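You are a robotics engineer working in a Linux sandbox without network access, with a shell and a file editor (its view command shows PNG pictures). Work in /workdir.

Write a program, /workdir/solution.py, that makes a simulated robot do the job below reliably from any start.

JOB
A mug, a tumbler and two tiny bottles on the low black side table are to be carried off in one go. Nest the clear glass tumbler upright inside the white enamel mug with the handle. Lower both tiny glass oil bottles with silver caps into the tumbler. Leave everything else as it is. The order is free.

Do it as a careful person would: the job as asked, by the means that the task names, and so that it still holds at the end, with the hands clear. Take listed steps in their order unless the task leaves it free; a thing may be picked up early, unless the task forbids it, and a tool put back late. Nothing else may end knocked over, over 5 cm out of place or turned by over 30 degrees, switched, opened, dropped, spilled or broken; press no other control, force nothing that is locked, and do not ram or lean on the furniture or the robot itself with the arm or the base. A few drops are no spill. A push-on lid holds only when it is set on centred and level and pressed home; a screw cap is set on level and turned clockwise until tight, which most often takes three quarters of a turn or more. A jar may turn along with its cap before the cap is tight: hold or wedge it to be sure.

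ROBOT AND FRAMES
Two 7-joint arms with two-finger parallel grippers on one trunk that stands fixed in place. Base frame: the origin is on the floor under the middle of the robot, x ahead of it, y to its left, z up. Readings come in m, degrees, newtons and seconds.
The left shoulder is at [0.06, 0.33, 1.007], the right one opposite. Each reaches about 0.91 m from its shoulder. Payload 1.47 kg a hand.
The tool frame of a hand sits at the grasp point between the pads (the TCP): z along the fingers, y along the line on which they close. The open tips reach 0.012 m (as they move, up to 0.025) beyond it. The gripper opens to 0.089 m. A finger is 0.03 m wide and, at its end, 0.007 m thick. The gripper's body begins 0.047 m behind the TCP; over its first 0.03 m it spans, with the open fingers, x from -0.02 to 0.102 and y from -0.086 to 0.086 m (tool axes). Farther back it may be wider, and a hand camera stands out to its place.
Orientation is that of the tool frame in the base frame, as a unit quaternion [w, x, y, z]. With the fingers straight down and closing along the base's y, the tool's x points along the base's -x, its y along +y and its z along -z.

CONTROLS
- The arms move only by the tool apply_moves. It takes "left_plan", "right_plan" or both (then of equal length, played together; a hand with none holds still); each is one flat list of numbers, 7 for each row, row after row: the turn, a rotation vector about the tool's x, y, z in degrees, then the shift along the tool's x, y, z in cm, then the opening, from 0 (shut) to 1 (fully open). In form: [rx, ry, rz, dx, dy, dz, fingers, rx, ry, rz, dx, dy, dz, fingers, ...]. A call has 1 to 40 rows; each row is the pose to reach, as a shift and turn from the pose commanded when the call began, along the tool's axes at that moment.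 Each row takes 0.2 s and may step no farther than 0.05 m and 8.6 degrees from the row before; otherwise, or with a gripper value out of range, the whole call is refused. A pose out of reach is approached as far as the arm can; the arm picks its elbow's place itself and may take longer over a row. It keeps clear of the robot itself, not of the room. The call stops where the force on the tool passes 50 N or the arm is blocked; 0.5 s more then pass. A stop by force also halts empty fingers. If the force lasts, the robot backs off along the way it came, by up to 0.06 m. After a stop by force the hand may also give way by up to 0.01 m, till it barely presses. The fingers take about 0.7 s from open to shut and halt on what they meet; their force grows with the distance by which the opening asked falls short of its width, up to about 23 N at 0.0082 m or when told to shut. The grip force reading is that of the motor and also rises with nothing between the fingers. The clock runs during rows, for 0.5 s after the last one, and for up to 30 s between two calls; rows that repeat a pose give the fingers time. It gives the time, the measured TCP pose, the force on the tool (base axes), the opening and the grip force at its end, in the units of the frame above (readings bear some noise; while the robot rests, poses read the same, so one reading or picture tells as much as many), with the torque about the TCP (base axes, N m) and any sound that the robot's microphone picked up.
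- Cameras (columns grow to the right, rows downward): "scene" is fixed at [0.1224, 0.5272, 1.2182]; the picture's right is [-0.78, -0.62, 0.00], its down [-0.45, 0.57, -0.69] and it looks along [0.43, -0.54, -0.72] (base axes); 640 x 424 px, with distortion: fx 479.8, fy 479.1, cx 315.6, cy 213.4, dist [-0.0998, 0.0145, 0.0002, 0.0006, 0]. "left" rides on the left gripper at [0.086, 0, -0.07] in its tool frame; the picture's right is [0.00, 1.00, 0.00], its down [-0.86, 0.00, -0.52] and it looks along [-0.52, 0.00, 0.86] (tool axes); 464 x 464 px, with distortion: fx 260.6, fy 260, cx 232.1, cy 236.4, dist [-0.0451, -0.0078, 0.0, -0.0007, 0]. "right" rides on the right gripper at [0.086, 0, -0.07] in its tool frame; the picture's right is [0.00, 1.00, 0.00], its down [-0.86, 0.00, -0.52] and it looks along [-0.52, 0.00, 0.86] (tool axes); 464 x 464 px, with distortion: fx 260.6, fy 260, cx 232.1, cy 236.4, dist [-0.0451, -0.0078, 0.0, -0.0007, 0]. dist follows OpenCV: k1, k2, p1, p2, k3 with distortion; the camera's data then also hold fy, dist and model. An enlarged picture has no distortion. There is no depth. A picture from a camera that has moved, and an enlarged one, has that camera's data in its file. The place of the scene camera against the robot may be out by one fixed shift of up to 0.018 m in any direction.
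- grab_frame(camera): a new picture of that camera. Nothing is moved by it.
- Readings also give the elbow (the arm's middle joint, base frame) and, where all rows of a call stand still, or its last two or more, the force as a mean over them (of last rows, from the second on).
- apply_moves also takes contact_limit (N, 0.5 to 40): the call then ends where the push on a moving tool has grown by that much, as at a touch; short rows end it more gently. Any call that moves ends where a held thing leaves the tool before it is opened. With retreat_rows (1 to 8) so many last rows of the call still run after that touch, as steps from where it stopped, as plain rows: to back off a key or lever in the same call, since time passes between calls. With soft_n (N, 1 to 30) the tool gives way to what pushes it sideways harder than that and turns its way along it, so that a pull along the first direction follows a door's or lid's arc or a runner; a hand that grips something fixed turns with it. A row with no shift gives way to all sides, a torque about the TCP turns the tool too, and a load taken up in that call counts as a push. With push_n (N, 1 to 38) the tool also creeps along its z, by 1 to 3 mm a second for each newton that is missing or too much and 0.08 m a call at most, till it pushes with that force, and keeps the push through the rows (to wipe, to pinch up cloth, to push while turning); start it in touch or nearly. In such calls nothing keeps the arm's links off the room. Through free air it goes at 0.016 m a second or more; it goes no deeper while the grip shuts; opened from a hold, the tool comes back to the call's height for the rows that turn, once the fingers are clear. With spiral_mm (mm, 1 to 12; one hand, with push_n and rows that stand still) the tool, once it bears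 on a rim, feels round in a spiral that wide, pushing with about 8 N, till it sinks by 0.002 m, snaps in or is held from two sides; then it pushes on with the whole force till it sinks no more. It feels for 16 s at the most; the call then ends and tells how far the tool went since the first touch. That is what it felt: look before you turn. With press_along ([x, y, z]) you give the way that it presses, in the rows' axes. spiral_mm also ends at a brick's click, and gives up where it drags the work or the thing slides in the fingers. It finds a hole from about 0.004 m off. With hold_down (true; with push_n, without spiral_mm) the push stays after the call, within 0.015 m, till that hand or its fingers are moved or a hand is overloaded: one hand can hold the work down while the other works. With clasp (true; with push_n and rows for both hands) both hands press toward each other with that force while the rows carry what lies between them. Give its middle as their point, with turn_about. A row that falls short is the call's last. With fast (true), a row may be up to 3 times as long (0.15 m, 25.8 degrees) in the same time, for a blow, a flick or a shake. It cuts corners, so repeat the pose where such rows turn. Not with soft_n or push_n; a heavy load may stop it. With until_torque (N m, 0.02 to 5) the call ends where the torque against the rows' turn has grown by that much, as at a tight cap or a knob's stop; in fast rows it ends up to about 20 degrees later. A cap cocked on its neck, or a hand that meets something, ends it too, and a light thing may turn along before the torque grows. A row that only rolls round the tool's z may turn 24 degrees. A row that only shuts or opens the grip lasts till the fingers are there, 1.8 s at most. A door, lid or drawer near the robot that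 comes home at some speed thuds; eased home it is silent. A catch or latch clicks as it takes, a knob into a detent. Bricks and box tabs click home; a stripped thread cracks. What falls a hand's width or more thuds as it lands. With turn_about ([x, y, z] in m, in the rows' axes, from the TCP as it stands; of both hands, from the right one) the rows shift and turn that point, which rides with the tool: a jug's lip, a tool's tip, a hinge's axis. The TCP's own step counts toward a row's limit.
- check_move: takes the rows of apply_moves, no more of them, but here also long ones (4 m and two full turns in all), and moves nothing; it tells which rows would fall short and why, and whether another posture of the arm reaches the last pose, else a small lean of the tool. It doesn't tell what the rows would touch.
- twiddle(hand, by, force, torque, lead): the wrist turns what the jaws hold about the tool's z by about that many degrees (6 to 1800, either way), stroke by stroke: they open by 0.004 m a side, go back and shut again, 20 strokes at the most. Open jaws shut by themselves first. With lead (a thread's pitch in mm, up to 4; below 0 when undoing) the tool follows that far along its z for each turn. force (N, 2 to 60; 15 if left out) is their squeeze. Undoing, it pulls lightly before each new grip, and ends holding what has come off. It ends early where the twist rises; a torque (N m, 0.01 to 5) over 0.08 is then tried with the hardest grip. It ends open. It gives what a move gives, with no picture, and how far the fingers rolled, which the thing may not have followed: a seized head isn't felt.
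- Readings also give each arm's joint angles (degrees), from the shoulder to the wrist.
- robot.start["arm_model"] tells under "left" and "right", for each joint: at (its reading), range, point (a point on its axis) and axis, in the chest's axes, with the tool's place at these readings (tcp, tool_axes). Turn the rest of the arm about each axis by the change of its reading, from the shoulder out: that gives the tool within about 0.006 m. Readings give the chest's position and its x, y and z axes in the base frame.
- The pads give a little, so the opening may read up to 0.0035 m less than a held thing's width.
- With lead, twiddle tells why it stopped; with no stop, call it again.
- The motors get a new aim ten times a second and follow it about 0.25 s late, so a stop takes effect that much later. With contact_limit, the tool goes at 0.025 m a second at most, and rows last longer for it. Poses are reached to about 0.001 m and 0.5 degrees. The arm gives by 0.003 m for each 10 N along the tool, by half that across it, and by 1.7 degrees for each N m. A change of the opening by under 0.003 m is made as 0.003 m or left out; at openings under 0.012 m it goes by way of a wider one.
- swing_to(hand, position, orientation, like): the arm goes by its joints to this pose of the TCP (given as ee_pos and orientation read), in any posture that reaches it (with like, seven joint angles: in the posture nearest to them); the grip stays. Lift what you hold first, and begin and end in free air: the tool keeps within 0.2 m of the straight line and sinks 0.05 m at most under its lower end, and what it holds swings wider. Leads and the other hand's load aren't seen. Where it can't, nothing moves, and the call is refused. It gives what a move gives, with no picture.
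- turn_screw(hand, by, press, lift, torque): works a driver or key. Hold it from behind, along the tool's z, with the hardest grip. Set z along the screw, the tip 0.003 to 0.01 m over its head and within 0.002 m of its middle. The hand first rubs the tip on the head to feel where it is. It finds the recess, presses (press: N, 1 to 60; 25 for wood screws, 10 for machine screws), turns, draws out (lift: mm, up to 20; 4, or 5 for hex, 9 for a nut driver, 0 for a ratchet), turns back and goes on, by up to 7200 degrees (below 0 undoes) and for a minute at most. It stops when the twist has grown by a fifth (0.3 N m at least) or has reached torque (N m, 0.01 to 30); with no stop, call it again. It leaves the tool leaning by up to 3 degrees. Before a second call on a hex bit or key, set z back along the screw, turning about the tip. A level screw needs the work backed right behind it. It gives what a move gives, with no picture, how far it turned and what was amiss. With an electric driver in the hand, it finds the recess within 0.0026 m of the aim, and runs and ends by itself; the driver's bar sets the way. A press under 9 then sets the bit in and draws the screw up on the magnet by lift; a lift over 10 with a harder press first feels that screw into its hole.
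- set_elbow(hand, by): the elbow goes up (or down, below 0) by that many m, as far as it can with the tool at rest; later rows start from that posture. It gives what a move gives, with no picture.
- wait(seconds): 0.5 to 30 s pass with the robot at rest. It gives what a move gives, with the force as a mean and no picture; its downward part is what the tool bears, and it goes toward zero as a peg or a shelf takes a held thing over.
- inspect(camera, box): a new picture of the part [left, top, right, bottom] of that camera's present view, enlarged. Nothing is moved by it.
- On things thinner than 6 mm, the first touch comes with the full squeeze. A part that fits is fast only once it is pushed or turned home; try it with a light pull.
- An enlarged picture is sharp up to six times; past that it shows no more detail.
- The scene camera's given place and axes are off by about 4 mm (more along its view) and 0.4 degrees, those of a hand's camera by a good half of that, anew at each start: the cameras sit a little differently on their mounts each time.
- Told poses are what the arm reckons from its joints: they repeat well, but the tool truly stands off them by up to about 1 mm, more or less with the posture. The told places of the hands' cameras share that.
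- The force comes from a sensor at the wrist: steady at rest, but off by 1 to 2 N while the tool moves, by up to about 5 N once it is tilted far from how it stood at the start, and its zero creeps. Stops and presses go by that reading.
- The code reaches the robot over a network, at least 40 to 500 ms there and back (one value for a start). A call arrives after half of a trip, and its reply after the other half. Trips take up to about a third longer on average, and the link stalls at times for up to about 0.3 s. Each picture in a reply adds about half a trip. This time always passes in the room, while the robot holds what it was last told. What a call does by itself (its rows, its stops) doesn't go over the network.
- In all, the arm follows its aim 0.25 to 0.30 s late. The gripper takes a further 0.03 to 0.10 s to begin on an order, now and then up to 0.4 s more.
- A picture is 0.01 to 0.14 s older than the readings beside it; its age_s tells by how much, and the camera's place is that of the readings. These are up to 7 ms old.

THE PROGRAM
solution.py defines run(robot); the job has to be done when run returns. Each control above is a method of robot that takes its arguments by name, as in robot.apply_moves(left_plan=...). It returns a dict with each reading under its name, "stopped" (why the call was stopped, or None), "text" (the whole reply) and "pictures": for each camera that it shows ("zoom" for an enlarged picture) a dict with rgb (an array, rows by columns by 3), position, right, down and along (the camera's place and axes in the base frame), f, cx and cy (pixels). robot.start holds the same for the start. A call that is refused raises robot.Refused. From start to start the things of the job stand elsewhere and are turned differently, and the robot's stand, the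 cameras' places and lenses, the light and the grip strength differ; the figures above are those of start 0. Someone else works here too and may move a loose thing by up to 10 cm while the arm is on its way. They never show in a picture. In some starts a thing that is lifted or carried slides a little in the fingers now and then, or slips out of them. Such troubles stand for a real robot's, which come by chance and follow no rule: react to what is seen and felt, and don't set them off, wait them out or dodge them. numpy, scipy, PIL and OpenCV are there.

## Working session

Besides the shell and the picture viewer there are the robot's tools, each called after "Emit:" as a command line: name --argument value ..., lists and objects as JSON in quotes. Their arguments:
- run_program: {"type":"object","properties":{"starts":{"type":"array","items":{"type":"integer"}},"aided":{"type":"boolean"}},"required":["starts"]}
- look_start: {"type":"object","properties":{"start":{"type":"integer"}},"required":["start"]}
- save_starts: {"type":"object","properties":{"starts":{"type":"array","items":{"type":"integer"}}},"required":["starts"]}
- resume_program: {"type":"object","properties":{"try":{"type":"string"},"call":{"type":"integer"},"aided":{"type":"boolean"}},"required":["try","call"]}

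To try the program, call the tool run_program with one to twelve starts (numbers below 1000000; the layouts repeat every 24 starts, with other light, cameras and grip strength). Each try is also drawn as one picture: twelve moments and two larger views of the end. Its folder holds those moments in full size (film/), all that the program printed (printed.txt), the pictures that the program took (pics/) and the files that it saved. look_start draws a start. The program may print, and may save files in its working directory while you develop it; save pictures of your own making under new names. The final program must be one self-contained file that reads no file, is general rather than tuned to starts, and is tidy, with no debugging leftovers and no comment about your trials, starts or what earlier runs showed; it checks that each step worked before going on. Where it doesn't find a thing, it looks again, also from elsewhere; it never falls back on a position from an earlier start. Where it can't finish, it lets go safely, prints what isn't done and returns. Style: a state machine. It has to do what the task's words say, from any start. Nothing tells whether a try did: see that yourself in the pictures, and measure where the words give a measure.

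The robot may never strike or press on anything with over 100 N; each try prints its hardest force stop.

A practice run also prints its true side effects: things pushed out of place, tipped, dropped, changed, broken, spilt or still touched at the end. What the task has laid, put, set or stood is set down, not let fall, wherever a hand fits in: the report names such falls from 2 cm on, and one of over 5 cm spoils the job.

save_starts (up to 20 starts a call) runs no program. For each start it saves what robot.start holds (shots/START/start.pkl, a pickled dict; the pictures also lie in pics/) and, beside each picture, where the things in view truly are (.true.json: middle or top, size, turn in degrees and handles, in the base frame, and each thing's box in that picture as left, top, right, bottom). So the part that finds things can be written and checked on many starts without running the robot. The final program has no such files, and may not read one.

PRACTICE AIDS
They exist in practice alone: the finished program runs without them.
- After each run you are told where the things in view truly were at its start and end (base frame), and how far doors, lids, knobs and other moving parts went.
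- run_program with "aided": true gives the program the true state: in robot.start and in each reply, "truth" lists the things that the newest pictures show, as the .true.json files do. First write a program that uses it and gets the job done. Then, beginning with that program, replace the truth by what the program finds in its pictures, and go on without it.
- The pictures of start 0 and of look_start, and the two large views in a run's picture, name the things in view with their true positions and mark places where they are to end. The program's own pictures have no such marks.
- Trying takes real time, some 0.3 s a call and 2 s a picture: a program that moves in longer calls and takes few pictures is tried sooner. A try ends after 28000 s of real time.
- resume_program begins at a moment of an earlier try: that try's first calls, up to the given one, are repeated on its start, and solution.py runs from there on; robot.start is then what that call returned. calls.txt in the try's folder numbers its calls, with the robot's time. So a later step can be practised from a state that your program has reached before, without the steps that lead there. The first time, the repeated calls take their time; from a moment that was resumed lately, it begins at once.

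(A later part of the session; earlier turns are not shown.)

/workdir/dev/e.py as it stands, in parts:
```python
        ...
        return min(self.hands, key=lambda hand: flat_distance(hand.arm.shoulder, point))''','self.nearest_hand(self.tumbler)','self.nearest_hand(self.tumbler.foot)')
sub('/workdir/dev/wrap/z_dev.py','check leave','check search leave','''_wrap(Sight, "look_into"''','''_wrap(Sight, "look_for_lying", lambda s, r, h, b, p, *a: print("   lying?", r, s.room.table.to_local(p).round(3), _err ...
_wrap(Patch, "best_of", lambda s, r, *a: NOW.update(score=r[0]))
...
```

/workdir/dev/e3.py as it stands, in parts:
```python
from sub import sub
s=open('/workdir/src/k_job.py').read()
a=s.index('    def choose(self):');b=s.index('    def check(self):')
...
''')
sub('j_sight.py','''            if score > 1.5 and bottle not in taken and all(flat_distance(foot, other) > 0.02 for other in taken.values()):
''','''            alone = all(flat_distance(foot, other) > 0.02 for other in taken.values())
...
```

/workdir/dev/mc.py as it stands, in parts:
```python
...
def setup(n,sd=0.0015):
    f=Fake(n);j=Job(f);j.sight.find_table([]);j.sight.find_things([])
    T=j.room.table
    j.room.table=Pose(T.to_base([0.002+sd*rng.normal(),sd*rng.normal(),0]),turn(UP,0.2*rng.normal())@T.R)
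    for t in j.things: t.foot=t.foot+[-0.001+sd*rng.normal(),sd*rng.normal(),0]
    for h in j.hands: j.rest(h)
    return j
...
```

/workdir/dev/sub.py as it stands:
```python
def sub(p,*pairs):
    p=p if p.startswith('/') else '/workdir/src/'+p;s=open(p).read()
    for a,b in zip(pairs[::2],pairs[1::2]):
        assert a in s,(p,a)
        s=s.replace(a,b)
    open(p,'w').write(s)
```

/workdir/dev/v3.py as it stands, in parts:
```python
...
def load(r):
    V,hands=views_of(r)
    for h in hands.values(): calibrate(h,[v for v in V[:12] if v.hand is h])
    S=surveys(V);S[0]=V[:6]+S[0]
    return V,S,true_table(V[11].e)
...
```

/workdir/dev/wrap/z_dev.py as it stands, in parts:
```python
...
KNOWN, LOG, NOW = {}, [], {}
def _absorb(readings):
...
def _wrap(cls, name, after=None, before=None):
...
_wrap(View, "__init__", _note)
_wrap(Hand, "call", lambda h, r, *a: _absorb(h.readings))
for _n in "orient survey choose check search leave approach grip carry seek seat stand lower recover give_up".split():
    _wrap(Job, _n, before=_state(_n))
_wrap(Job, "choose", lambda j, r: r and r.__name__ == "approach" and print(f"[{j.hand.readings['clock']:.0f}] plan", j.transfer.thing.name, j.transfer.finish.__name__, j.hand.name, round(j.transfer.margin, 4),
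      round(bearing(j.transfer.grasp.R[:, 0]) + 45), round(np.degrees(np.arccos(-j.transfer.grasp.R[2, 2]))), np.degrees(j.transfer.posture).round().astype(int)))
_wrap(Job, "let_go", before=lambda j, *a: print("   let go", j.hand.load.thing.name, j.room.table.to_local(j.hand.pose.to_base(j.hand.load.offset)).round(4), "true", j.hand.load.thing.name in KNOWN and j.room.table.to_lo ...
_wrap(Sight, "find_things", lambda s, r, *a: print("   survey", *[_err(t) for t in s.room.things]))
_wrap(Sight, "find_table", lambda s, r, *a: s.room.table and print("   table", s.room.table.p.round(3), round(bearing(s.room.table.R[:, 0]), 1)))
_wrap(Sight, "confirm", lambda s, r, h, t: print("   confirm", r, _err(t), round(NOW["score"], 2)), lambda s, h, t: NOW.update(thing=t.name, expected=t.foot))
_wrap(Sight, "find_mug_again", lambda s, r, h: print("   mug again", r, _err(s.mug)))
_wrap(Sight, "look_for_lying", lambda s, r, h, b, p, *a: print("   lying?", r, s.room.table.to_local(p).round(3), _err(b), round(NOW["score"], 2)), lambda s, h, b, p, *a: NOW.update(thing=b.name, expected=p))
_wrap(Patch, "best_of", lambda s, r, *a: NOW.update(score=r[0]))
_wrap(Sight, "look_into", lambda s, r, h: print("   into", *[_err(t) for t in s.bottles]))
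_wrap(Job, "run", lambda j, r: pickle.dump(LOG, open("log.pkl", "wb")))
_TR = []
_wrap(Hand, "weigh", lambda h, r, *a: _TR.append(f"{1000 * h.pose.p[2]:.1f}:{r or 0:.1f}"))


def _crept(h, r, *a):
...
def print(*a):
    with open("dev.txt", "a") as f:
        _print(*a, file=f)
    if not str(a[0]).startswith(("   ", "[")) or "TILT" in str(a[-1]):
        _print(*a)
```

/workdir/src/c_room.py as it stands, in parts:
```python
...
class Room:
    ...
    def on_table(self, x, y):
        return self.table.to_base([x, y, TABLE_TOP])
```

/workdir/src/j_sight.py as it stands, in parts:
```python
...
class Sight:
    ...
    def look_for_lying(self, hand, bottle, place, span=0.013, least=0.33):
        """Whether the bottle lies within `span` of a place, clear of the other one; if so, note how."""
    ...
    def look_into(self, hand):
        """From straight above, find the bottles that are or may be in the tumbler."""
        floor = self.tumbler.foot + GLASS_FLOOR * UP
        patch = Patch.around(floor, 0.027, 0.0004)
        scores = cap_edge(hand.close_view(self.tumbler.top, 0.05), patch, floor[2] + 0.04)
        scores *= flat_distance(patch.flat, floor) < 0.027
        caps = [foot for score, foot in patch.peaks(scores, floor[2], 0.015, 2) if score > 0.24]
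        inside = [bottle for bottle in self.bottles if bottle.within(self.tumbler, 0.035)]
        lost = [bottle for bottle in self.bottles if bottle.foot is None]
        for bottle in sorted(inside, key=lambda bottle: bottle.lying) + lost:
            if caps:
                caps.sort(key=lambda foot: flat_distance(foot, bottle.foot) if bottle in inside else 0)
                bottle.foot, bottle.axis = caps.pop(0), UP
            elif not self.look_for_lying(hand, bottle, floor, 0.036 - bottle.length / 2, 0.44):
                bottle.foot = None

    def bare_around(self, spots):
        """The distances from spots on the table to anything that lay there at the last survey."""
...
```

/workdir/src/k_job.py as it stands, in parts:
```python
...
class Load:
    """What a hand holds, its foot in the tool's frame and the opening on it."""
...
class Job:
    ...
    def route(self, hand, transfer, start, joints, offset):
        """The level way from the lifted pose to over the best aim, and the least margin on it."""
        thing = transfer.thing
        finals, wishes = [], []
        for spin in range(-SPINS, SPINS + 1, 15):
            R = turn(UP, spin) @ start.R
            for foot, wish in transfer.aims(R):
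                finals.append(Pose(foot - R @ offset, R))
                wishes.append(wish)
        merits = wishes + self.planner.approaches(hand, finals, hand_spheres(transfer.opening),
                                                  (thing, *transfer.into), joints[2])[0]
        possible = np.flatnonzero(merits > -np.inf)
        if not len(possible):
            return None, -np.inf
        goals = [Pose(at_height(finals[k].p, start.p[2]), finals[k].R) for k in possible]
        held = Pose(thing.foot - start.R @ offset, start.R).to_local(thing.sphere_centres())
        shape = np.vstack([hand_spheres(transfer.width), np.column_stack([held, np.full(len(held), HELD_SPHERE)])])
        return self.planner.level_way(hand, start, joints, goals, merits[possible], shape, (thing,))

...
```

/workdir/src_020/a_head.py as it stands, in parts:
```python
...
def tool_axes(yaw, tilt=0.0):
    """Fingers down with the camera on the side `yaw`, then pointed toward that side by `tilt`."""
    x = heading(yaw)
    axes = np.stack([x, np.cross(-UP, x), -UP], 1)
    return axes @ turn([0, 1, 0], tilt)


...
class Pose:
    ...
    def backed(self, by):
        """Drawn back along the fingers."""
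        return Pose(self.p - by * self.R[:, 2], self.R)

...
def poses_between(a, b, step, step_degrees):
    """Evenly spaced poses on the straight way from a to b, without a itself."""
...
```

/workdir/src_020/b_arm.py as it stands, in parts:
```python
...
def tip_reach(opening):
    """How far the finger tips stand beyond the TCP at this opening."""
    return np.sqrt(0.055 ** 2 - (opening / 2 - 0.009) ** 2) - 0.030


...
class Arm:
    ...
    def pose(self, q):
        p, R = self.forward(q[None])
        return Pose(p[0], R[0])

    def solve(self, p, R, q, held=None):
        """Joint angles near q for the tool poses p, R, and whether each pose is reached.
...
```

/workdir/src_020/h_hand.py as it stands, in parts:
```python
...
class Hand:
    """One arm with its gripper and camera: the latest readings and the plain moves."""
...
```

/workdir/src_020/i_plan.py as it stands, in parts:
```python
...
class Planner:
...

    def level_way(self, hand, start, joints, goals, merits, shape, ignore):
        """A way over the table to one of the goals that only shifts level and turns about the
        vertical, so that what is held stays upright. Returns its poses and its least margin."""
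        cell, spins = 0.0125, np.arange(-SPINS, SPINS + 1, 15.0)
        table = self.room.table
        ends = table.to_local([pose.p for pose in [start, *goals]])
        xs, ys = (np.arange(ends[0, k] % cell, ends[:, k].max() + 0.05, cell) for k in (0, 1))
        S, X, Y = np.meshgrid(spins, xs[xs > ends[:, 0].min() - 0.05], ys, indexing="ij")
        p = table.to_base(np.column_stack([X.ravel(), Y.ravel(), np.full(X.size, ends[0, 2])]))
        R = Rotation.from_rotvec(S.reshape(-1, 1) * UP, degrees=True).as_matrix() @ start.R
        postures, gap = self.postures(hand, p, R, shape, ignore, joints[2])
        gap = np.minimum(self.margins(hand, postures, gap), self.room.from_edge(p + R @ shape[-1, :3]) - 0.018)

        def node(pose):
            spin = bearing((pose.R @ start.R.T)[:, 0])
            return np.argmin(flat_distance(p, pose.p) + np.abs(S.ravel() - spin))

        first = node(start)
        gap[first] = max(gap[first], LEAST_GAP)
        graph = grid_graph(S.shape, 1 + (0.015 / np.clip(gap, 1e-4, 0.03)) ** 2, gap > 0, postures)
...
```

View /workdir/runs/022_start145/film.png

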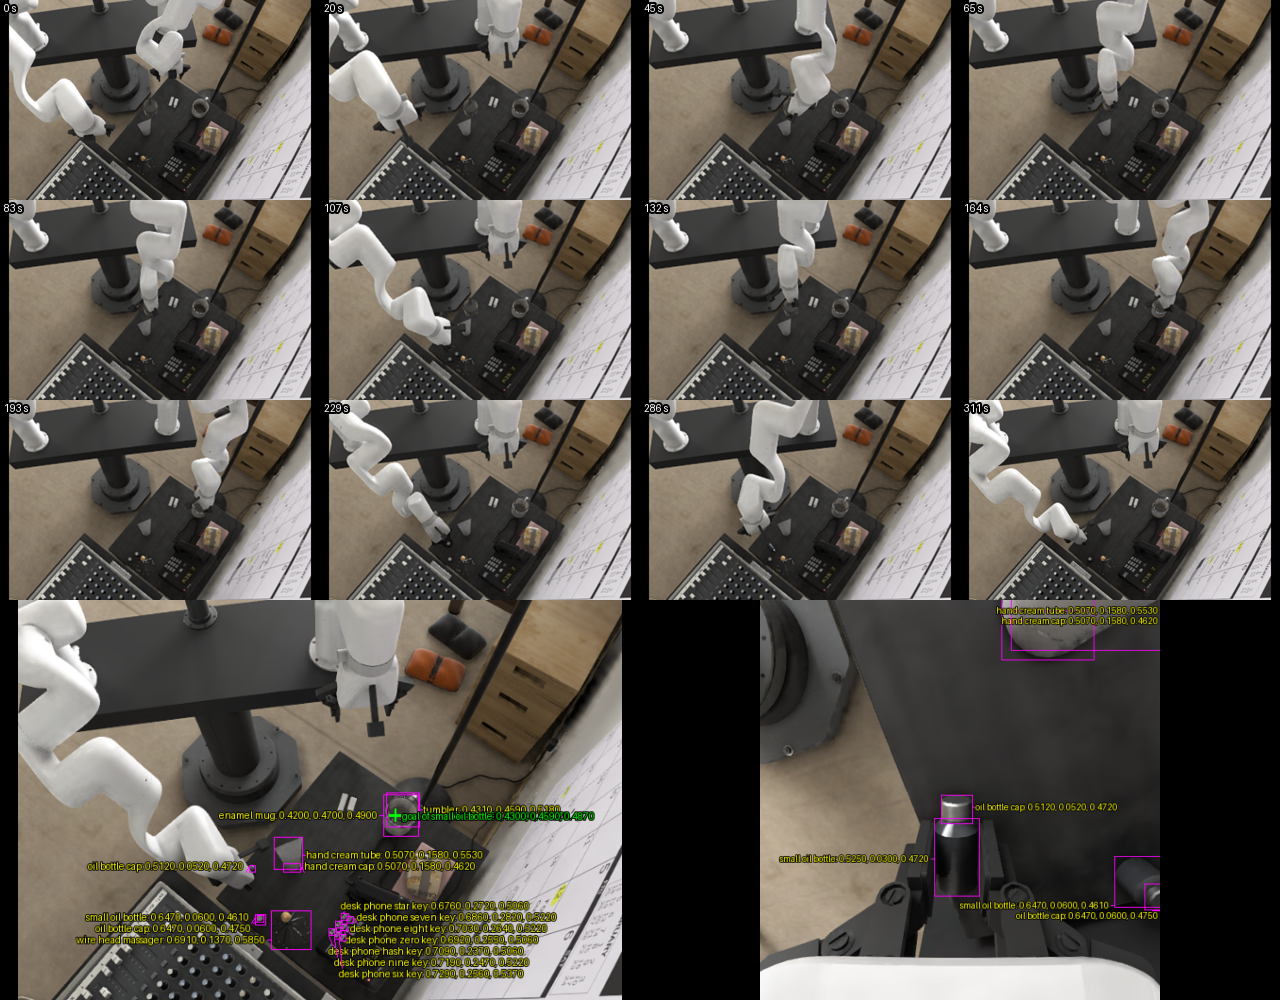

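```bash
cd /workdir/dev; cat > v17.py <<'E'
from mc import *
j=setup(1,0);h=j.hands[1];A=h.arm
qe=np.radians([22.5, 80.1, 14.6, 77.2, -7.0, 24.6, -86.1]);E=A.pose(qe)
q=np.radians([41,58,0,99,18,13,-39.]);R=tool_axes(108-45,11)
G=Pose(j.room.on_table(0.468,0.094)+0.0055*UP,R).backed(tip_reach(0.024))
way=poses_between(A.pose(q),G.backed(0.05),0.02,7)+poses_between(G.backed(0.05),G,0.02,7)+poses_between(G,E,0.01,4)
for P in way:
    q=A.solve(P.p[None],P.R[None],q[None])[0][0]
print(np.degrees(q).round(1))
E
python3 v17.py; cat > e4.py <<'E'
from sub import sub
sub('j_sight.py','''            elif not self.look_for_lying(hand, bottle, floor, 0.036 - bottle.length / 2, 0.44):
                bottle.foot = None
''','''            elif not self.look_for_lying(hand, bottle, floor, 0.036 - bottle.length / 2, 0.44):
                if bottle in inside and not bottle.lying:
                    bottle.foot = None
''','''        """From straight above, find the bottles that are or may be in the tumbler."""
''','''        """From straight above, find the bottles that are or may be in the tumbler. One that was held on
        its side until well below the rim may lean there in any way, and counts even if its shape is unclear."""
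''')
sub('i_plan.py','def level_way(self, hand, start, joints, goals, merits, shape, ignore):','def level_way(self, hand, start, joints, goals, merits, shape, load):',
'''        cell, spins = 0.0125, np.arange(-SPINS, SPINS + 1, 15.0)
        table = self.room.table
''','''        cell, spins = 0.0125, np.arange(-SPINS, SPINS + 1, 15.0)
        table, ignore = self.room.table, (load.thing,)
''','p + R @ shape[-1, :3]','p + R @ load.offset')
sub('k_job.py','merits[possible], shape, (thing,))','merits[possible], shape, Load(thing, offset, transfer.width))')
sub('/workdir/dev/wrap/z_dev.py','''_wrap(Hand, "call", lambda h, r, *a: _absorb(h.readings))
''','''_wrap(Hand, "call", lambda h, r, *a: _absorb(h.readings))
MOVES = []
_call = Hand.call


def _logged(self, control, **arguments):
    q = self.joints
    r = _call(self, control, **arguments)
    for line in r["text"].splitlines():
        if "leant" in line or "struck" in line or "thud" in line or "sound" in line:
            print("   !!", NOW.get("state"), r["clock"], line, np.degrees(self.joints).round())
    if self.name + "_plan" in arguments or "like" in arguments:
        MOVES.append(dict(hand=self.name, state=NOW.get("state"), q0=q, q1=self.joints, args=arguments, clock=r["clock"], stopped=r["stopped"], load=self.load and self.load.thing.name))
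    return r


Hand.call = _logged
''','''pickle.dump(LOG, open("log.pkl", "wb")))''','''(pickle.dump(LOG, open("log.pkl", "wb")), pickle.dump(MOVES, open("moves.pkl", "wb"))))''')
E
PYTHONPATH=. python3 e4.py; python3 build.py wrap/z_dev.py; python3 fake.py 9 | tail -9 | cut -c1-150
```

```text
[ 24.2  79.7  12.7  77.3  -2.4  24.5 -88.8]
1715 lines
   SHORT right
   SHORT right
   SHORT right
   SHORT right
   SHORT right
the short bottle is let go without a touch
  plan short bottle lower left 0.012 105 0 [32 68  0 70  0 42 92]
The tumbler is nested in the mug and both bottles are in the tumbler.
mGsGmGsGsssGssGssGsssGsGsGsmmmmmmmmmmmmmmmmmmmmmmmmmmmmmmmmmmmmmmmmmmmmmmmmmssssssmmmmmmmmmmmmmmmmmmmmmmmmmmsssssmmmmmmmmmmmmmmmmmmmmmmmmmmmmmmssssssm
```

Emit:
run_program --starts '[168,169,171,173,174,176,177,178,186,179]' --aided true

```text
start 168: the program ran to its end; ended at 440 s after 307 calls; force stops 0; side effects: none; picture: runs/023_start168/film.png
truly, at the start (base frame, m): tumbler middle [0.535, 0.117, 0.496], turned 36.0 degrees; enamel mug middle [0.456, 0.294, 0.49], turned 135.0 degrees; small oil bottle middle [0.682, -0.117, 0.461], turned -135.0 degrees; small oil bottle middle [0.665, -0.078, 0.47], turned -135.0 degrees; mixer channel one fader middle [0.711, -0.24, 0.786], slid to 0.045 (shut 0.0, open 0.06); mixer channel one mute key middle [0.74, -0.212, 0.793], slid to -0.0 (shut 0.0, open 0.002); floor lamp middle [0.276, 0.474, 0.904], turned -45.0 degrees; mixer channel two fader middle [0.731, -0.26, 0.786], slid to 0.045 (shut 0.0, open 0.06); mixer channel one pan knob middle [0.759, -0.193, 0.81], turned to -0.0 degrees (shut -135.0, open 135.0); mixer channel two mute key middle [0.76, -0.231, 0.793], slid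 to -0.0 (shut 0.0, open 0.002); mixer channel three fader middle [0.72, -0.31, 0.773], slid to -0.0 (shut 0.0, open 0.06); mixer channel one bass knob middle [0.782, -0.17, 0.82], turned to -0.0 degrees (shut -135.0, open 135.0); mixer channel two pan knob middle [0.778, -0.212, 0.81], turned to -0.0 degrees (shut -135.0, open 135.0); hand cream tube middle [0.543, -0.018, 0.553], turned -75.0 degrees; wire head massager middle [0.726, -0.04, 0.585], turned -135.0 degrees; mixer channel three mute key middle [0.779, -0.25, 0.793], slid to -0.0 (shut 0.0, open 0.002)
truly, at the end (base frame, m): tumbler middle [0.468, 0.283, 0.518], turned 30.0 degrees; enamel mug middle [0.457, 0.294, 0.49], turned 133.0 degrees; small oil bottle middle [0.482, 0.279, 0.495], turned -96.0 degrees; small oil bottle middle [0.453, 0.288, 0.504], turned -30.0 degrees; floor lamp middle [0.276, 0.474, 0.904], turned -45.0 degrees; oil bottle cap middle [0.453, 0.288, 0.529], turned -30.0 degrees
truly, parts that move: mixer channel one fader slides from 0 (shut) to 60 (open) mm: 45 at the start, 45 to 45 on the way, 45 at the end; mixer channel one mute key slides from 0 (shut) to 2 (open) mm: -0 at the start, -0 to -0 on the way, -0 at the end; mixer channel two fader slides from 0 (shut) to 60 (open) mm: 45 at the start, 45 to 45 on the way, 45 at the end; mixer channel one pan knob turns from -135 (shut) to 135 (open) degrees: -0 at the start, -0 to -0 on the way, -0 at the end; mixer channel two mute key slides from 0 (shut) to 2 (open) mm: -0 at the start, -0 to -0 on the way, -0 at the end; mixer channel three fader slides from 0 (shut) to 60 (open) mm: -0 at the start, -0 to -0 on the way, -0 at the end; mixer channel one bass knob turns from -135 (shut) to 135 (open) degrees: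 -0 at the start, -0 to -0 on the way, -0 at the end; mixer channel two pan knob turns from -135 (shut) to 135 (open) degrees: -0 at the start, -0 to -0 on the way, -0 at the end
The tumbler is nested in the mug and both bottles are in the tumbler.

start 169: the program ran to its end; ended at 301 s after 201 calls; force stops 0; side effects: none; picture: runs/023_start169/film.png
truly, at the start (base frame, m): tumbler middle [0.397, 0.197, 0.496], turned 56.0 degrees; enamel mug middle [0.421, 0.47, 0.49], turned 135.0 degrees; small oil bottle middle [0.647, 0.06, 0.461], turned -135.0 degrees; small oil bottle middle [0.629, 0.099, 0.47], turned -135.0 degrees; mixer channel one fader middle [0.676, -0.064, 0.786], slid to 0.045 (shut 0.0, open 0.06); mixer channel two fader middle [0.695, -0.083, 0.786], slid to 0.045 (shut 0.0, open 0.06); mixer channel three fader middle [0.684, -0.133, 0.773], slid to -0.0 (shut 0.0, open 0.06); mixer channel one pan knob middle [0.723, -0.016, 0.81], turned to -0.0 degrees (shut -135.0, open 135.0); mixer channel four fader middle [0.704, -0.152, 0.773], slid to -0.0 (shut 0.0, open 0.06); floor lamp middle [0.24, 0.651, 0.904], turned -45.0 degrees; mixer channel two pan knob middle [0.743, -0.036, 0.81], turned to -0.0 degrees (shut -135.0, open 135.0); mixer channel one bass knob middle [0.747, 0.007, 0.82], turned to -0.0 degrees (shut -135.0, open 135.0); mixer channel five fader middle [0.723, -0.172, 0.773], slid to -0.0 (shut 0.0, open 0.06); mixer channel three pan knob middle [0.762, -0.055, 0.81], turned to -0.0 degrees (shut -135.0, open 135.0); mixer channel two bass knob middle [0.766, -0.012, 0.82], turned to -0.0 degrees (shut -135.0, open 135.0); hand cream tube middle [0.507, 0.158, 0.553], turned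 -75.0 degrees
truly, at the end (base frame, m): tumbler middle [0.431, 0.459, 0.518], turned 55.0 degrees; enamel mug middle [0.421, 0.47, 0.49], turned 132.0 degrees; small oil bottle middle [0.434, 0.441, 0.495], turned 123.0 degrees; small oil bottle middle [0.426, 0.476, 0.504], turned -120.0 degrees; floor lamp middle [0.24, 0.651, 0.904], turned -45.0 degrees; oil bottle cap middle [0.426, 0.476, 0.529], turned -120.0 degrees
truly, parts that move: mixer channel one fader slides from 0 (shut) to 60 (open) mm: 45 at the start, 45 to 45 on the way, 45 at the end; mixer channel two fader slides from 0 (shut) to 60 (open) mm: 45 at the start, 45 to 45 on the way, 45 at the end; mixer channel three fader slides from 0 (shut) to 60 (open) mm: -0 at the start, -0 to -0 on the way, -0 at the end; mixer channel one pan knob turns from -135 (shut) to 135 (open) degrees: -0 at the start, -0 to -0 on the way, -0 at the end; mixer channel four fader slides from 0 (shut) to 60 (open) mm: -0 at the start, -0 to -0 on the way, -0 at the end; mixer channel two pan knob turns from -135 (shut) to 135 (open) degrees: -0 at the start, -0 to -0 on the way, -0 at the end; mixer channel one bass knob turns from -135 (shut) to 135 (open) degrees: -0 at the start, -0 to -0 on the way, -0 at the end; mixer channel five fader slides from 0 (shut) to 60 (open) mm: -0 at the start, -0 to -0 on the way, -0 at the end
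The tumbler is nested in the mug and both bottles are in the tumbler.

start 171: the program ran to its end; ended at 1180 s after 562 calls; force stops 0; side effects: none; picture: runs/023_start171/film.png
truly, at the start (base frame, m): tumbler middle [0.42, 0.013, 0.496], turned -56.0 degrees; enamel mug middle [0.527, 0.223, 0.49], turned 135.0 degrees; small oil bottle middle [0.753, -0.187, 0.461], turned -135.0 degrees; small oil bottle middle [0.735, -0.148, 0.47], turned -135.0 degrees; floor lamp middle [0.346, 0.403, 0.904], turned -45.0 degrees; hand cream tube middle [0.613, -0.089, 0.553], turned -75.0 degrees; memory stick middle [0.475, 0.093, 0.454], turned -25.0 degrees; cable marker middle [0.46, 0.071, 0.452], turned -115.0 degrees; mixer channel one fader middle [0.782, -0.311, 0.786], slid to 0.045 (shut 0.0, open 0.06); mixer channel one mute key middle [0.811, -0.282, 0.793], slid to -0.0 (shut 0.0, open 0.002); mixer channel two fader middle [0.801, -0.331, 0.786], slid to 0.045 (shut 0.0, open 0.06); hand cream cap middle [0.613, -0.089, 0.462], turned -75.0 degrees; mixer channel three fader middle [0.791, -0.38, 0.773], slid to -0.0 (shut 0.0, open 0.06); mixer channel one pan knob middle [0.829, -0.264, 0.81], turned to -0.0 degrees (shut -135.0, open 135.0); handset cord middle [0.653, 0.125, 0.462]; wire head massager middle [0.797, -0.111, 0.585], turned -135.0 degrees
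truly, at the end (base frame, m): tumbler middle [0.537, 0.21, 0.518], turned -46.0 degrees; enamel mug middle [0.526, 0.221, 0.49], turned 134.0 degrees; small oil bottle middle [0.534, 0.192, 0.495], turned 162.0 degrees; small oil bottle middle [0.736, -0.147, 0.47], turned -131.0 degrees; floor lamp middle [0.348, 0.404, 0.904], turned -44.0 degrees
truly, parts that move: mixer channel one fader slides from 0 (shut) to 60 (open) mm: 45 at the start, 45 to 45 on the way, 45 at the end; mixer channel one mute key slides from 0 (shut) to 2 (open) mm: -0 at the start, -0 to -0 on the way, -0 at the end; mixer channel two fader slides from 0 (shut) to 60 (open) mm: 45 at the start, 45 to 45 on the way, 45 at the end; mixer channel three fader slides from 0 (shut) to 60 (open) mm: -0 at the start, -0 to -0 on the way, -0 at the end; mixer channel one pan knob turns from -135 (shut) to 135 (open) degrees: -0 at the start, -0 to -0 on the way, -0 at the end; mixer channel two mute key slides from 0 (shut) to 2 (open) mm: -0 at the start, -0 to -0 on the way, -0 at the end; mixer channel one bass knob turns from -135 (shut) to 135 (open) degrees: -0 at the start, -0 to -0 on the way, -0 at the end; mixer channel two pan knob turns from -135 (shut) to 135 (open) degrees: -0 at the start, -0 to -0 on the way, -0 at the end
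grip: the tumbler slipped out of the fingers
choose: no hand can take the tall bottle to where it belongs
choose: no hand can take the tall bottle to where it belongs
choose: no hand can take the tall bottle to where it belongs
choose: no hand can take the tall bottle to where it belongs
choose: no hand can take the tall bottle to where it belongs
choose: no hand can take the tall bottle to where it belongs
choose: no hand can take the tall bottle to where it belongs
choose: no hand can take the tall bottle to where it belongs
choose: no hand can take the tall bottle to where it belongs
choose: no hand can take the tall bottle to where it belongs
choose: no hand can take the tall bottle to where it belongs
choose: no hand can take the tall bottle to where it belongs
choose: no hand can take the tall bottle to where it belongs
Not done: lowering the tall bottle into the tumbler

start 173: the program ran to its end; ended at 473 s after 308 calls; force stops 0; side effects: none; picture: runs/023_start173/film.png
truly, at the start (base frame, m): tumbler middle [0.486, 0.156, 0.496], turned -80.0 degrees; enamel mug middle [0.421, 0.329, 0.49], turned 135.0 degrees; small oil bottle middle [0.647, -0.081, 0.461], turned -135.0 degrees; small oil bottle middle [0.629, -0.042, 0.47], turned -135.0 degrees; mixer channel one pan knob middle [0.723, -0.158, 0.81], turned to -0.0 degrees (shut -135.0, open 135.0); mixer channel one mute key middle [0.705, -0.176, 0.793], slid to -0.0 (shut 0.0, open 0.002); mixer channel one bass knob middle [0.747, -0.134, 0.82], turned to -0.0 degrees (shut -135.0, open 135.0); mixer channel one fader middle [0.676, -0.205, 0.786], slid to 0.045 (shut 0.0, open 0.06); mixer channel one mid knob middle [0.77, -0.111, 0.83], turned to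 -0.0 degrees (shut -135.0, open 135.0); mixer channel two pan knob middle [0.743, -0.177, 0.81], turned to -0.0 degrees (shut -135.0, open 135.0); mixer channel two mute key middle [0.724, -0.196, 0.793], slid to -0.0 (shut 0.0, open 0.002); mixer channel one treble knob middle [0.793, -0.088, 0.841], turned to -0.0 degrees (shut -135.0, open 135.0); mixer channel two fader middle [0.695, -0.224, 0.786], slid to 0.045 (shut 0.0, open 0.06); mixer channel one cue knob middle [0.816, -0.064, 0.851], turned to -135.0 degrees (shut -135.0, open 135.0); wire head massager middle [0.691, -0.005, 0.585], turned -135.0 degrees; floor lamp middle [0.24, 0.509, 0.904], turned -45.0 degrees
truly, at the end (base frame, m): tumbler middle [0.431, 0.317, 0.518], turned -75.0 degrees; enamel mug middle [0.421, 0.328, 0.49], turned 131.0 degrees; small oil bottle middle [0.424, 0.299, 0.496], turned -18.0 degrees; small oil bottle middle [0.437, 0.333, 0.504], turned -120.0 degrees; floor lamp middle [0.24, 0.509, 0.904], turned -45.0 degrees; oil bottle cap middle [0.437, 0.333, 0.529], turned -120.0 degrees
truly, parts that move: mixer channel one pan knob turns from -135 (shut) to 135 (open) degrees: -0 at the start, -0 to -0 on the way, -0 at the end; mixer channel one mute key slides from 0 (shut) to 2 (open) mm: -0 at the start, -0 to -0 on the way, -0 at the end; mixer channel one bass knob turns from -135 (shut) to 135 (open) degrees: -0 at the start, -0 to -0 on the way, -0 at the end; mixer channel one fader slides from 0 (shut) to 60 (open) mm: 45 at the start, 45 to 45 on the way, 45 at the end; mixer channel one mid knob turns from -135 (shut) to 135 (open) degrees: -0 at the start, -0 to -0 on the way, -0 at the end; mixer channel two pan knob turns from -135 (shut) to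 135 (open) degrees: -0 at the start, -0 to -0 on the way, -0 at the end; mixer channel two mute key slides from 0 (shut) to 2 (open) mm: -0 at the start, -0 to -0 on the way, -0 at the end; mixer channel one treble knob turns from -135 (shut) to 135 (open) degrees: -0 at the start, -0 to -0 on the way, -0 at the end
grip: the short bottle slipped out of the fingers
The tumbler is nested in the mug and both bottles are in the tumbler.

start 174: the program ran to its end; ended at 588 s after 325 calls; force stops 0; side effects: none; picture: runs/023_start174/film.png
truly, at the start (base frame, m): tumbler middle [0.323, 0.255, 0.496], turned 117.0 degrees; enamel mug middle [0.385, 0.506, 0.49], turned 135.0 degrees; small oil bottle middle [0.612, 0.095, 0.461], turned -135.0 degrees; small oil bottle middle [0.594, 0.134, 0.47], turned -135.0 degrees; mixer channel one fader middle [0.641, -0.028, 0.786], slid to 0.045 (shut 0.0, open 0.06); mixer channel one mute key middle [0.669, 0.0, 0.793], slid to -0.0 (shut 0.0, open 0.002); mixer channel two fader middle [0.66, -0.048, 0.786], slid to 0.045 (shut 0.0, open 0.06); mixer channel one pan knob middle [0.688, 0.019, 0.81], turned to -0.0 degrees (shut -135.0, open 135.0); mixer channel two mute key middle [0.689, -0.019, 0.793], slid to -0.0 (shut 0.0, open 0.002); mixer channel three fader middle [0.649, -0.098, 0.773], slid to -0.0 (shut 0.0, open 0.06); mixer channel one bass knob middle [0.711, 0.042, 0.82], turned to -0.0 degrees (shut -135.0, open 135.0); mixer channel two pan knob middle [0.707, 0.0, 0.81], turned to -0.0 degrees (shut -135.0, open 135.0); mixer channel three mute key middle [0.708, -0.038, 0.793], slid to -0.0 (shut 0.0, open 0.002); mixer channel four fader middle [0.668, -0.117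, 0.773], slid to -0.0 (shut 0.0, open 0.06); mixer channel two bass knob middle [0.731, 0.023, 0.82], turned to -0.0 degrees (shut -135.0, open 135.0); mixer channel three pan knob middle [0.727, -0.02, 0.81], turned to -0.0 degrees (shut -135.0, open 135.0)
truly, at the end (base frame, m): tumbler middle [0.393, 0.503, 0.518], turned 109.0 degrees; enamel mug middle [0.383, 0.514, 0.49], turned 135.0 degrees; small oil bottle middle [0.401, 0.488, 0.495], turned -101.0 degrees; small oil bottle middle [0.387, 0.52, 0.504], turned -120.0 degrees; floor lamp middle [0.205, 0.686, 0.904], turned -45.0 degrees; phone handset middle [0.623, 0.39, 0.586], turned -47.0 degrees; hand cream tube middle [0.472, 0.194, 0.553], turned -75.0 degrees
truly, parts that move: mixer channel one fader slides from 0 (shut) to 60 (open) mm: 45 at the start, 45 to 45 on the way, 45 at the end; mixer channel one mute key slides from 0 (shut) to 2 (open) mm: -0 at the start, -0 to -0 on the way, -0 at the end; mixer channel two fader slides from 0 (shut) to 60 (open) mm: 45 at the start, 45 to 45 on the way, 45 at the end; mixer channel one pan knob turns from -135 (shut) to 135 (open) degrees: -0 at the start, -0 to -0 on the way, -0 at the end; mixer channel two mute key slides from 0 (shut) to 2 (open) mm: -0 at the start, -0 to -0 on the way, -0 at the end; mixer channel three fader slides from 0 (shut) to 60 (open) mm: -0 at the start, -0 to -0 on the way, -0 at the end; mixer channel one bass knob turns from -135 (shut) to 135 (open) degrees: -0 at the start, -0 to -0 on the way, -0 at the end; mixer channel two pan knob turns from -135 (shut) to 135 (open) degrees: -0 at the start, -0 to -0 on the way, -0 at the end
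seat: the tumbler does not go into the mug
The tumbler is nested in the mug and both bottles are in the tumbler.

start 176: the program ran to its end; ended at 488 s after 308 calls; force stops 0; side effects: none; picture: runs/023_start176/film.png
truly, at the start (base frame, m): tumbler middle [0.53, 0.212, 0.496], turned -31.0 degrees; enamel mug middle [0.491, 0.4, 0.49], turned 135.0 degrees; small oil bottle middle [0.718, -0.011, 0.461], turned -135.0 degrees; small oil bottle middle [0.7, 0.028, 0.47], turned -135.0 degrees; mixer channel one fader middle [0.747, -0.134, 0.786], slid to 0.045 (shut 0.0, open 0.06); mixer channel two fader middle [0.766, -0.154, 0.786], slid to 0.045 (shut 0.0, open 0.06); mixer channel three fader middle [0.755, -0.204, 0.773], slid to -0.0 (shut 0.0, open 0.06); mixer channel one pan knob middle [0.794, -0.087, 0.81], turned to -0.0 degrees (shut -135.0, open 135.0); mixer channel four fader middle [0.775, -0.223, 0.773], slid to -0.0 (shut 0.0, open 0.06); mixer channel two pan knob middle [0.813, -0.106, 0.81], turned to -0.0 degrees (shut -135.0, open 135.0); mixer channel one bass knob middle [0.817, -0.064, 0.82], turned to -0.0 degrees (shut -135.0, open 135.0); mixer channel five fader middle [0.794, -0.243, 0.773], slid to -0.0 (shut 0.0, open 0.06); mixer channel three pan knob middle [0.833, -0.126, 0.81], turned to -0.0 degrees (shut -135.0, open 135.0); mixer channel two bass knob middle [0.837, -0.083, 0.82], turned to -0.0 degrees (shut -135.0, open 135.0); mixer channel six fader middle [0.813, -0.262, 0.773], slid to -0.0 (shut 0.0, open 0.06); mixer channel four pan knob middle [0.852, -0.145, 0.81], turned to -0.0 degrees (shut -135.0, open 135.0)
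truly, at the end (base frame, m): tumbler middle [0.503, 0.388, 0.518], turned 7.0 degrees; enamel mug middle [0.492, 0.399, 0.49], turned 135.0 degrees; small oil bottle middle [0.52, 0.384, 0.495], turned -80.0 degrees; small oil bottle middle [0.485, 0.393, 0.504], turned -46.0 degrees; floor lamp middle [0.311, 0.58, 0.904], turned -45.0 degrees; oil bottle cap middle [0.485, 0.393, 0.529], turned -46.0 degrees
truly, parts that move: mixer channel one fader slides from 0 (shut) to 60 (open) mm: 45 at the start, 45 to 45 on the way, 45 at the end; mixer channel two fader slides from 0 (shut) to 60 (open) mm: 45 at the start, 45 to 45 on the way, 45 at the end; mixer channel three fader slides from 0 (shut) to 60 (open) mm: -0 at the start, -0 to -0 on the way, -0 at the end; mixer channel one pan knob turns from -135 (shut) to 135 (open) degrees: -0 at the start, -0 to -0 on the way, -0 at the end; mixer channel four fader slides from 0 (shut) to 60 (open) mm: -0 at the start, -0 to -0 on the way, -0 at the end; mixer channel two pan knob turns from -135 (shut) to 135 (open) degrees: -0 at the start, -0 to -0 on the way, -0 at the end; mixer channel one bass knob turns from -135 (shut) to 135 (open) degrees: -0 at the start, -0 to -0 on the way, -0 at the end; mixer channel five fader slides from 0 (shut) to 60 (open) mm: -0 at the start, -0 to -0 on the way, -0 at the end
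The tumbler is nested in the mug and both bottles are in the tumbler.

start 177: the program ran to its end; ended at 463 s after 319 calls; force stops 0; side effects: none; picture: runs/023_start177/film.png
truly, at the start (base frame, m): tumbler middle [0.622, -0.015, 0.496], turned 139.0 degrees; enamel mug middle [0.491, 0.4, 0.49], turned 135.0 degrees; small oil bottle middle [0.718, -0.01, 0.461], turned -135.0 degrees; small oil bottle middle [0.7, 0.028, 0.47], turned -135.0 degrees; mixer channel three fader middle [0.755, -0.204, 0.773], slid to -0.0 (shut 0.0, open 0.06); mixer channel one fader middle [0.747, -0.134, 0.786], slid to 0.045 (shut 0.0, open 0.06); mixer channel four fader middle [0.775, -0.223, 0.773], slid to -0.0 (shut 0.0, open 0.06); mixer channel two fader middle [0.766, -0.154, 0.786], slid to 0.045 (shut 0.0, open 0.06); mixer channel five fader middle [0.794, -0.242, 0.773], slid to -0.0 (shut 0.0, open 0.06); mixer channel six fader middle [0.814, -0.262, 0.773], slid to -0.0 (shut 0.0, open 0.06); mixer channel one pan knob middle [0.794, -0.087, 0.81], turned to -0.0 degrees (shut -135.0, open 135.0); mixer channel two pan knob middle [0.813, -0.106, 0.81], turned to -0.0 degrees (shut -135.0, open 135.0); mixer channel seven fader middle [0.833, -0.281, 0.773], slid to -0.0 (shut 0.0, open 0.06); mixer channel three pan knob middle [0.833, -0.126, 0.81], turned to -0.0 degrees (shut -135.0, open 135.0); mixer channel four pan knob middle [0.852, -0.145, 0.81], turned to -0.0 degrees (shut -135.0, open 135.0); mixer channel one bass knob middle [0.817, -0.064, 0.82], turned to -0.0 degrees (shut -135.0, open 135.0)
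truly, at the end (base frame, m): tumbler middle [0.5, 0.39, 0.518], turned 161.0 degrees; enamel mug middle [0.49, 0.401, 0.49], turned 136.0 degrees; small oil bottle middle [0.508, 0.405, 0.495], turned -48.0 degrees; small oil bottle middle [0.495, 0.373, 0.504], turned -74.0 degrees; floor lamp middle [0.311, 0.58, 0.904], turned -45.0 degrees; oil bottle cap middle [0.495, 0.373, 0.529], turned -74.0 degrees
truly, parts that move: mixer channel three fader slides from 0 (shut) to 60 (open) mm: -0 at the start, -0 to -0 on the way, -0 at the end; mixer channel one fader slides from 0 (shut) to 60 (open) mm: 45 at the start, 45 to 45 on the way, 45 at the end; mixer channel four fader slides from 0 (shut) to 60 (open) mm: -0 at the start, -0 to -0 on the way, -0 at the end; mixer channel two fader slides from 0 (shut) to 60 (open) mm: 45 at the start, 45 to 45 on the way, 45 at the end; mixer channel five fader slides from 0 (shut) to 60 (open) mm: -0 at the start, -0 to -0 on the way, -0 at the end; mixer channel six fader slides from 0 (shut) to 60 (open) mm: -0 at the start, -0 to -0 on the way, -0 at the end; mixer channel one pan knob turns from -135 (shut) to 135 (open) degrees: -0 at the start, -0 to -0 on the way, -0 at the end; mixer channel two pan knob turns from -135 (shut) to 135 (open) degrees: -0 at the start, -0 to -0 on the way, -0 at the end
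The tumbler is nested in the mug and both bottles are in the tumbler.

start 178: the program ran to its end; ended at 429 s after 279 calls; force stops 0; side effects: none; picture: runs/023_start178/film.png
truly, at the start (base frame, m): tumbler middle [0.266, 0.17, 0.496], turned 121.0 degrees; enamel mug middle [0.35, 0.4, 0.49], turned 135.0 degrees; small oil bottle middle [0.576, -0.01, 0.461], turned -135.0 degrees; small oil bottle middle [0.559, 0.028, 0.47], turned -135.0 degrees; wire head massager middle [0.62, 0.066, 0.585], turned -135.0 degrees; mixer channel one fader middle [0.605, -0.134, 0.786], slid to 0.045 (shut 0.0, open 0.06); mixer channel two fader middle [0.625, -0.154, 0.786], slid to 0.045 (shut 0.0, open 0.06); hand cream tube middle [0.437, 0.088, 0.553], turned -75.0 degrees; oil bottle cap middle [0.559, 0.028, 0.495], turned -135.0 degrees; oil bottle cap middle [0.576, -0.01, 0.475], turned -135.0 degrees; floor lamp middle [0.17, 0.58, 0.904], turned -45.0 degrees; desk phone three key middle [0.669, 0.195, 0.553], slid to -0.0 (shut 0.0, open 0.002); desk phone hold key middle [0.697, 0.206, 0.584], slid to -0.0 (shut 0.0, open 0.002); desk phone six key middle [0.658, 0.186, 0.537], slid to -0.0 (shut 0.0, open 0.002); desk phone two key middle [0.652, 0.213, 0.553], slid to -0.0 (shut 0.0, open 0.002); desk phone speaker key middle [0.677, 0.228, 0.584], slid to -0.0 (shut 0.0, open 0.002)
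truly, at the end (base frame, m): tumbler middle [0.361, 0.388, 0.518], turned 159.0 degrees; enamel mug middle [0.35, 0.399, 0.49], turned 134.0 degrees; small oil bottle middle [0.361, 0.373, 0.495], turned -48.0 degrees; small oil bottle middle [0.36, 0.404, 0.504], turned -120.0 degrees; floor lamp middle [0.17, 0.58, 0.904], turned -45.0 degrees; phone handset middle [0.587, 0.284, 0.586], turned -47.0 degrees; oil bottle cap middle [0.36, 0.404, 0.529], turned -120.0 degrees; oil bottle cap middle [0.361, 0.373, 0.509], turned -48.0 degrees
truly, parts that move: mixer channel one fader slides from 0 (shut) to 60 (open) mm: 45 at the start, 45 to 45 on the way, 45 at the end; mixer channel two fader slides from 0 (shut) to 60 (open) mm: 45 at the start, 45 to 45 on the way, 45 at the end; desk phone three key slides from 0 (shut) to 2 (open) mm: -0 at the start, -0 to -0 on the way, -0 at the end; desk phone hold key slides from 0 (shut) to 2 (open) mm: -0 at the start, -0 to -0 on the way, -0 at the end; desk phone six key slides from 0 (shut) to 2 (open) mm: -0 at the start, -0 to -0 on the way, -0 at the end; desk phone two key slides from 0 (shut) to 2 (open) mm: -0 at the start, -0 to -0 on the way, -0 at the end; desk phone speaker key slides from 0 (shut) to 2 (open) mm: -0 at the start, -0 to -0 on the way, -0 at the end; desk phone nine key slides from 0 (shut) to 2 (open) mm: -0 at the start, -0 to -0 on the way, -0 at the end
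The tumbler is nested in the mug and both bottles are in the tumbler.

start 186: the program ran to its end; ended at 385 s after 274 calls; force stops 0; side effects: none; picture: runs/023_start186/film.png
truly, at the start (base frame, m): tumbler middle [0.323, 0.11, 0.496], turned 44.0 degrees; enamel mug middle [0.385, 0.364, 0.49], turned 135.0 degrees; small oil bottle middle [0.612, -0.046, 0.461], turned -135.0 degrees; small oil bottle middle [0.594, -0.007, 0.47], turned -135.0 degrees; mixer channel one pan knob middle [0.688, -0.122, 0.81], turned to -0.0 degrees (shut -135.0, open 135.0); mixer channel one mute key middle [0.669, -0.141, 0.793], slid to -0.0 (shut 0.0, open 0.002); mixer channel one bass knob middle [0.711, -0.099, 0.82], turned to -0.0 degrees (shut -135.0, open 135.0); mixer channel one fader middle [0.641, -0.17, 0.786], slid to 0.045 (shut 0.0, open 0.06); mixer channel two pan knob middle [0.707, -0.142, 0.81], turned to -0.0 degrees (shut -135.0, open 135.0); mixer channel two bass knob middle [0.731, -0.119, 0.82], turned to -0.0 degrees (shut -135.0, open 135.0); mixer channel two fader middle [0.66, -0.189, 0.786], slid to 0.045 (shut 0.0, open 0.06); mixer channel three pan knob middle [0.727, -0.161, 0.81], turned to -0.0 degrees (shut -135.0, open 135.0); mixer channel four pan knob middle [0.746, -0.181, 0.81], turned to -0.0 degrees (shut -135.0, open 135.0); mixer channel three fader middle [0.649, -0.239, 0.773], slid to -0.0 (shut 0.0, open 0.06); mixer channel four fader middle [0.668, -0.259, 0.773], slid to -0.0 (shut 0.0, open 0.06); wire head massager middle [0.655, 0.03, 0.585], turned -135.0 degrees
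truly, at the end (base frame, m): tumbler middle [0.396, 0.354, 0.518], turned 81.0 degrees; enamel mug middle [0.386, 0.365, 0.49], turned 132.0 degrees; small oil bottle middle [0.395, 0.338, 0.495], turned -76.0 degrees; small oil bottle middle [0.397, 0.372, 0.504], turned -104.0 degrees; floor lamp middle [0.205, 0.544, 0.904], turned -45.0 degrees; wall calendar middle [0.663, 0.445, 1.22], its own corners [[0.466, 0.644, 0.777], [0.862, 0.248, 0.777], [0.861, 0.247, 1.662], [0.465, 0.643, 1.662]], 3% lying open; oil bottle cap middle [0.397, 0.372, 0.529], turned -104.0 degrees; mixer channel three fader middle [0.649, -0.239, 0.773], slid to -0.0 (shut 0.0, open 0.06); oil bottle cap middle [0.395, 0.338, 0.509], turned -76.0 degrees; mixer channel four fader middle [0.668, -0.259, 0.773], slid to -0.0 (shut 0.0, open 0.06); phone handset middle [0.623, 0.249, 0.586], turned -47.0 degrees
truly, parts that move: mixer channel one pan knob turns from -135 (shut) to 135 (open) degrees: -0 at the start, -0 to -0 on the way, -0 at the end; mixer channel one mute key slides from 0 (shut) to 2 (open) mm: -0 at the start, -0 to -0 on the way, -0 at the end; mixer channel one bass knob turns from -135 (shut) to 135 (open) degrees: -0 at the start, -0 to -0 on the way, -0 at the end; mixer channel one fader slides from 0 (shut) to 60 (open) mm: 45 at the start, 45 to 45 on the way, 45 at the end; mixer channel two pan knob turns from -135 (shut) to 135 (open) degrees: -0 at the start, -0 to -0 on the way, -0 at the end; mixer channel two bass knob turns from -135 (shut) to 135 (open) degrees: -0 at the start, -0 to -0 on the way, -0 at the end; mixer channel two fader slides from 0 (shut) to 60 (open) mm: 45 at the start, 45 to 45 on the way, 45 at the end; mixer channel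 three pan knob turns from -135 (shut) to 135 (open) degrees: -0 at the start, -0 to -0 on the way, -0 at the end
approach: the tumbler is not where it was
The tumbler is nested in the mug and both bottles are in the tumbler.

start 179: the program ran to its end; ended at 622 s after 407 calls; force stops 0; side effects: none; picture: runs/023_start179/film.png
truly, at the start (base frame, m): tumbler middle [0.288, 0.153, 0.496], turned -48.0 degrees; enamel mug middle [0.35, 0.4, 0.49], turned 135.0 degrees; small oil bottle middle [0.576, -0.01, 0.461], turned -135.0 degrees; small oil bottle middle [0.559, 0.028, 0.47], turned -135.0 degrees; mixer channel one fader middle [0.605, -0.134, 0.786], slid to 0.045 (shut 0.0, open 0.06); mixer channel one mute key middle [0.634, -0.106, 0.793], slid to -0.0 (shut 0.0, open 0.002); mixer channel one pan knob middle [0.653, -0.087, 0.81], turned to -0.0 degrees (shut -135.0, open 135.0); wire head massager middle [0.62, 0.066, 0.585], turned -135.0 degrees; hand cream tube middle [0.437, 0.088, 0.553], turned -75.0 degrees; oil bottle cap middle [0.559, 0.028, 0.495], turned -135.0 degrees; phone handset middle [0.587, 0.284, 0.586], turned -47.0 degrees; oil bottle cap middle [0.576, -0.01, 0.475], turned -135.0 degrees; floor lamp middle [0.17, 0.58, 0.904], turned -45.0 degrees; hand cream cap middle [0.437, 0.088, 0.462], turned -75.0 degrees; memory stick middle [0.299, 0.269, 0.454], turned -25.0 degrees; cable marker middle [0.283, 0.248, 0.452], turned -115.0 degrees
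truly, at the end (base frame, m): tumbler middle [0.361, 0.39, 0.518], turned -72.0 degrees; enamel mug middle [0.351, 0.401, 0.49], turned 134.0 degrees; small oil bottle middle [0.355, 0.381, 0.496], turned 134.0 degrees; small oil bottle middle [0.36, 0.41, 0.504], turned -111.0 degrees; floor lamp middle [0.17, 0.58, 0.904], turned -45.0 degrees; wall calendar middle [0.628, 0.481, 1.22], its own corners [[0.431, 0.68, 0.777], [0.827, 0.284, 0.777], [0.826, 0.283, 1.662], [0.43, 0.679, 1.662]], 3% lying open; phone handset middle [0.587, 0.284, 0.586], turned -47.0 degrees; oil bottle cap middle [0.36, 0.41, 0.529], turned -111.0 degrees
truly, parts that move: mixer channel one fader slides from 0 (shut) to 60 (open) mm: 45 at the start, 45 to 45 on the way, 45 at the end; mixer channel one mute key slides from 0 (shut) to 2 (open) mm: -0 at the start, -0 to -0 on the way, -0 at the end; mixer channel one pan knob turns from -135 (shut) to 135 (open) degrees: -0 at the start, -0 to -0 on the way, -0 at the end; desk phone nine key slides from 0 (shut) to 2 (open) mm: -0 at the start, -0 to -0 on the way, -0 at the end; desk phone hash key slides from 0 (shut) to 2 (open) mm: -0 at the start, -0 to -0 on the way, -0 at the end; desk phone six key slides from 0 (shut) to 2 (open) mm: -0 at the start, -0 to -0 on the way, -0 at the end; desk phone three key slides from 0 (shut) to 2 (open) mm: -0 at the start, -0 to -0 on the way, -0 at the end; mixer channel two mute key slides from 0 (shut) to 2 (open) mm: -0 at the start, -0 to -0 on the way, -0 at the end
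grip: the short bottle slipped out of the fingers
grip: the fingers did not close on the short bottle as they should
The tumbler is nested in the mug and both bottles are in the tumbler.
```

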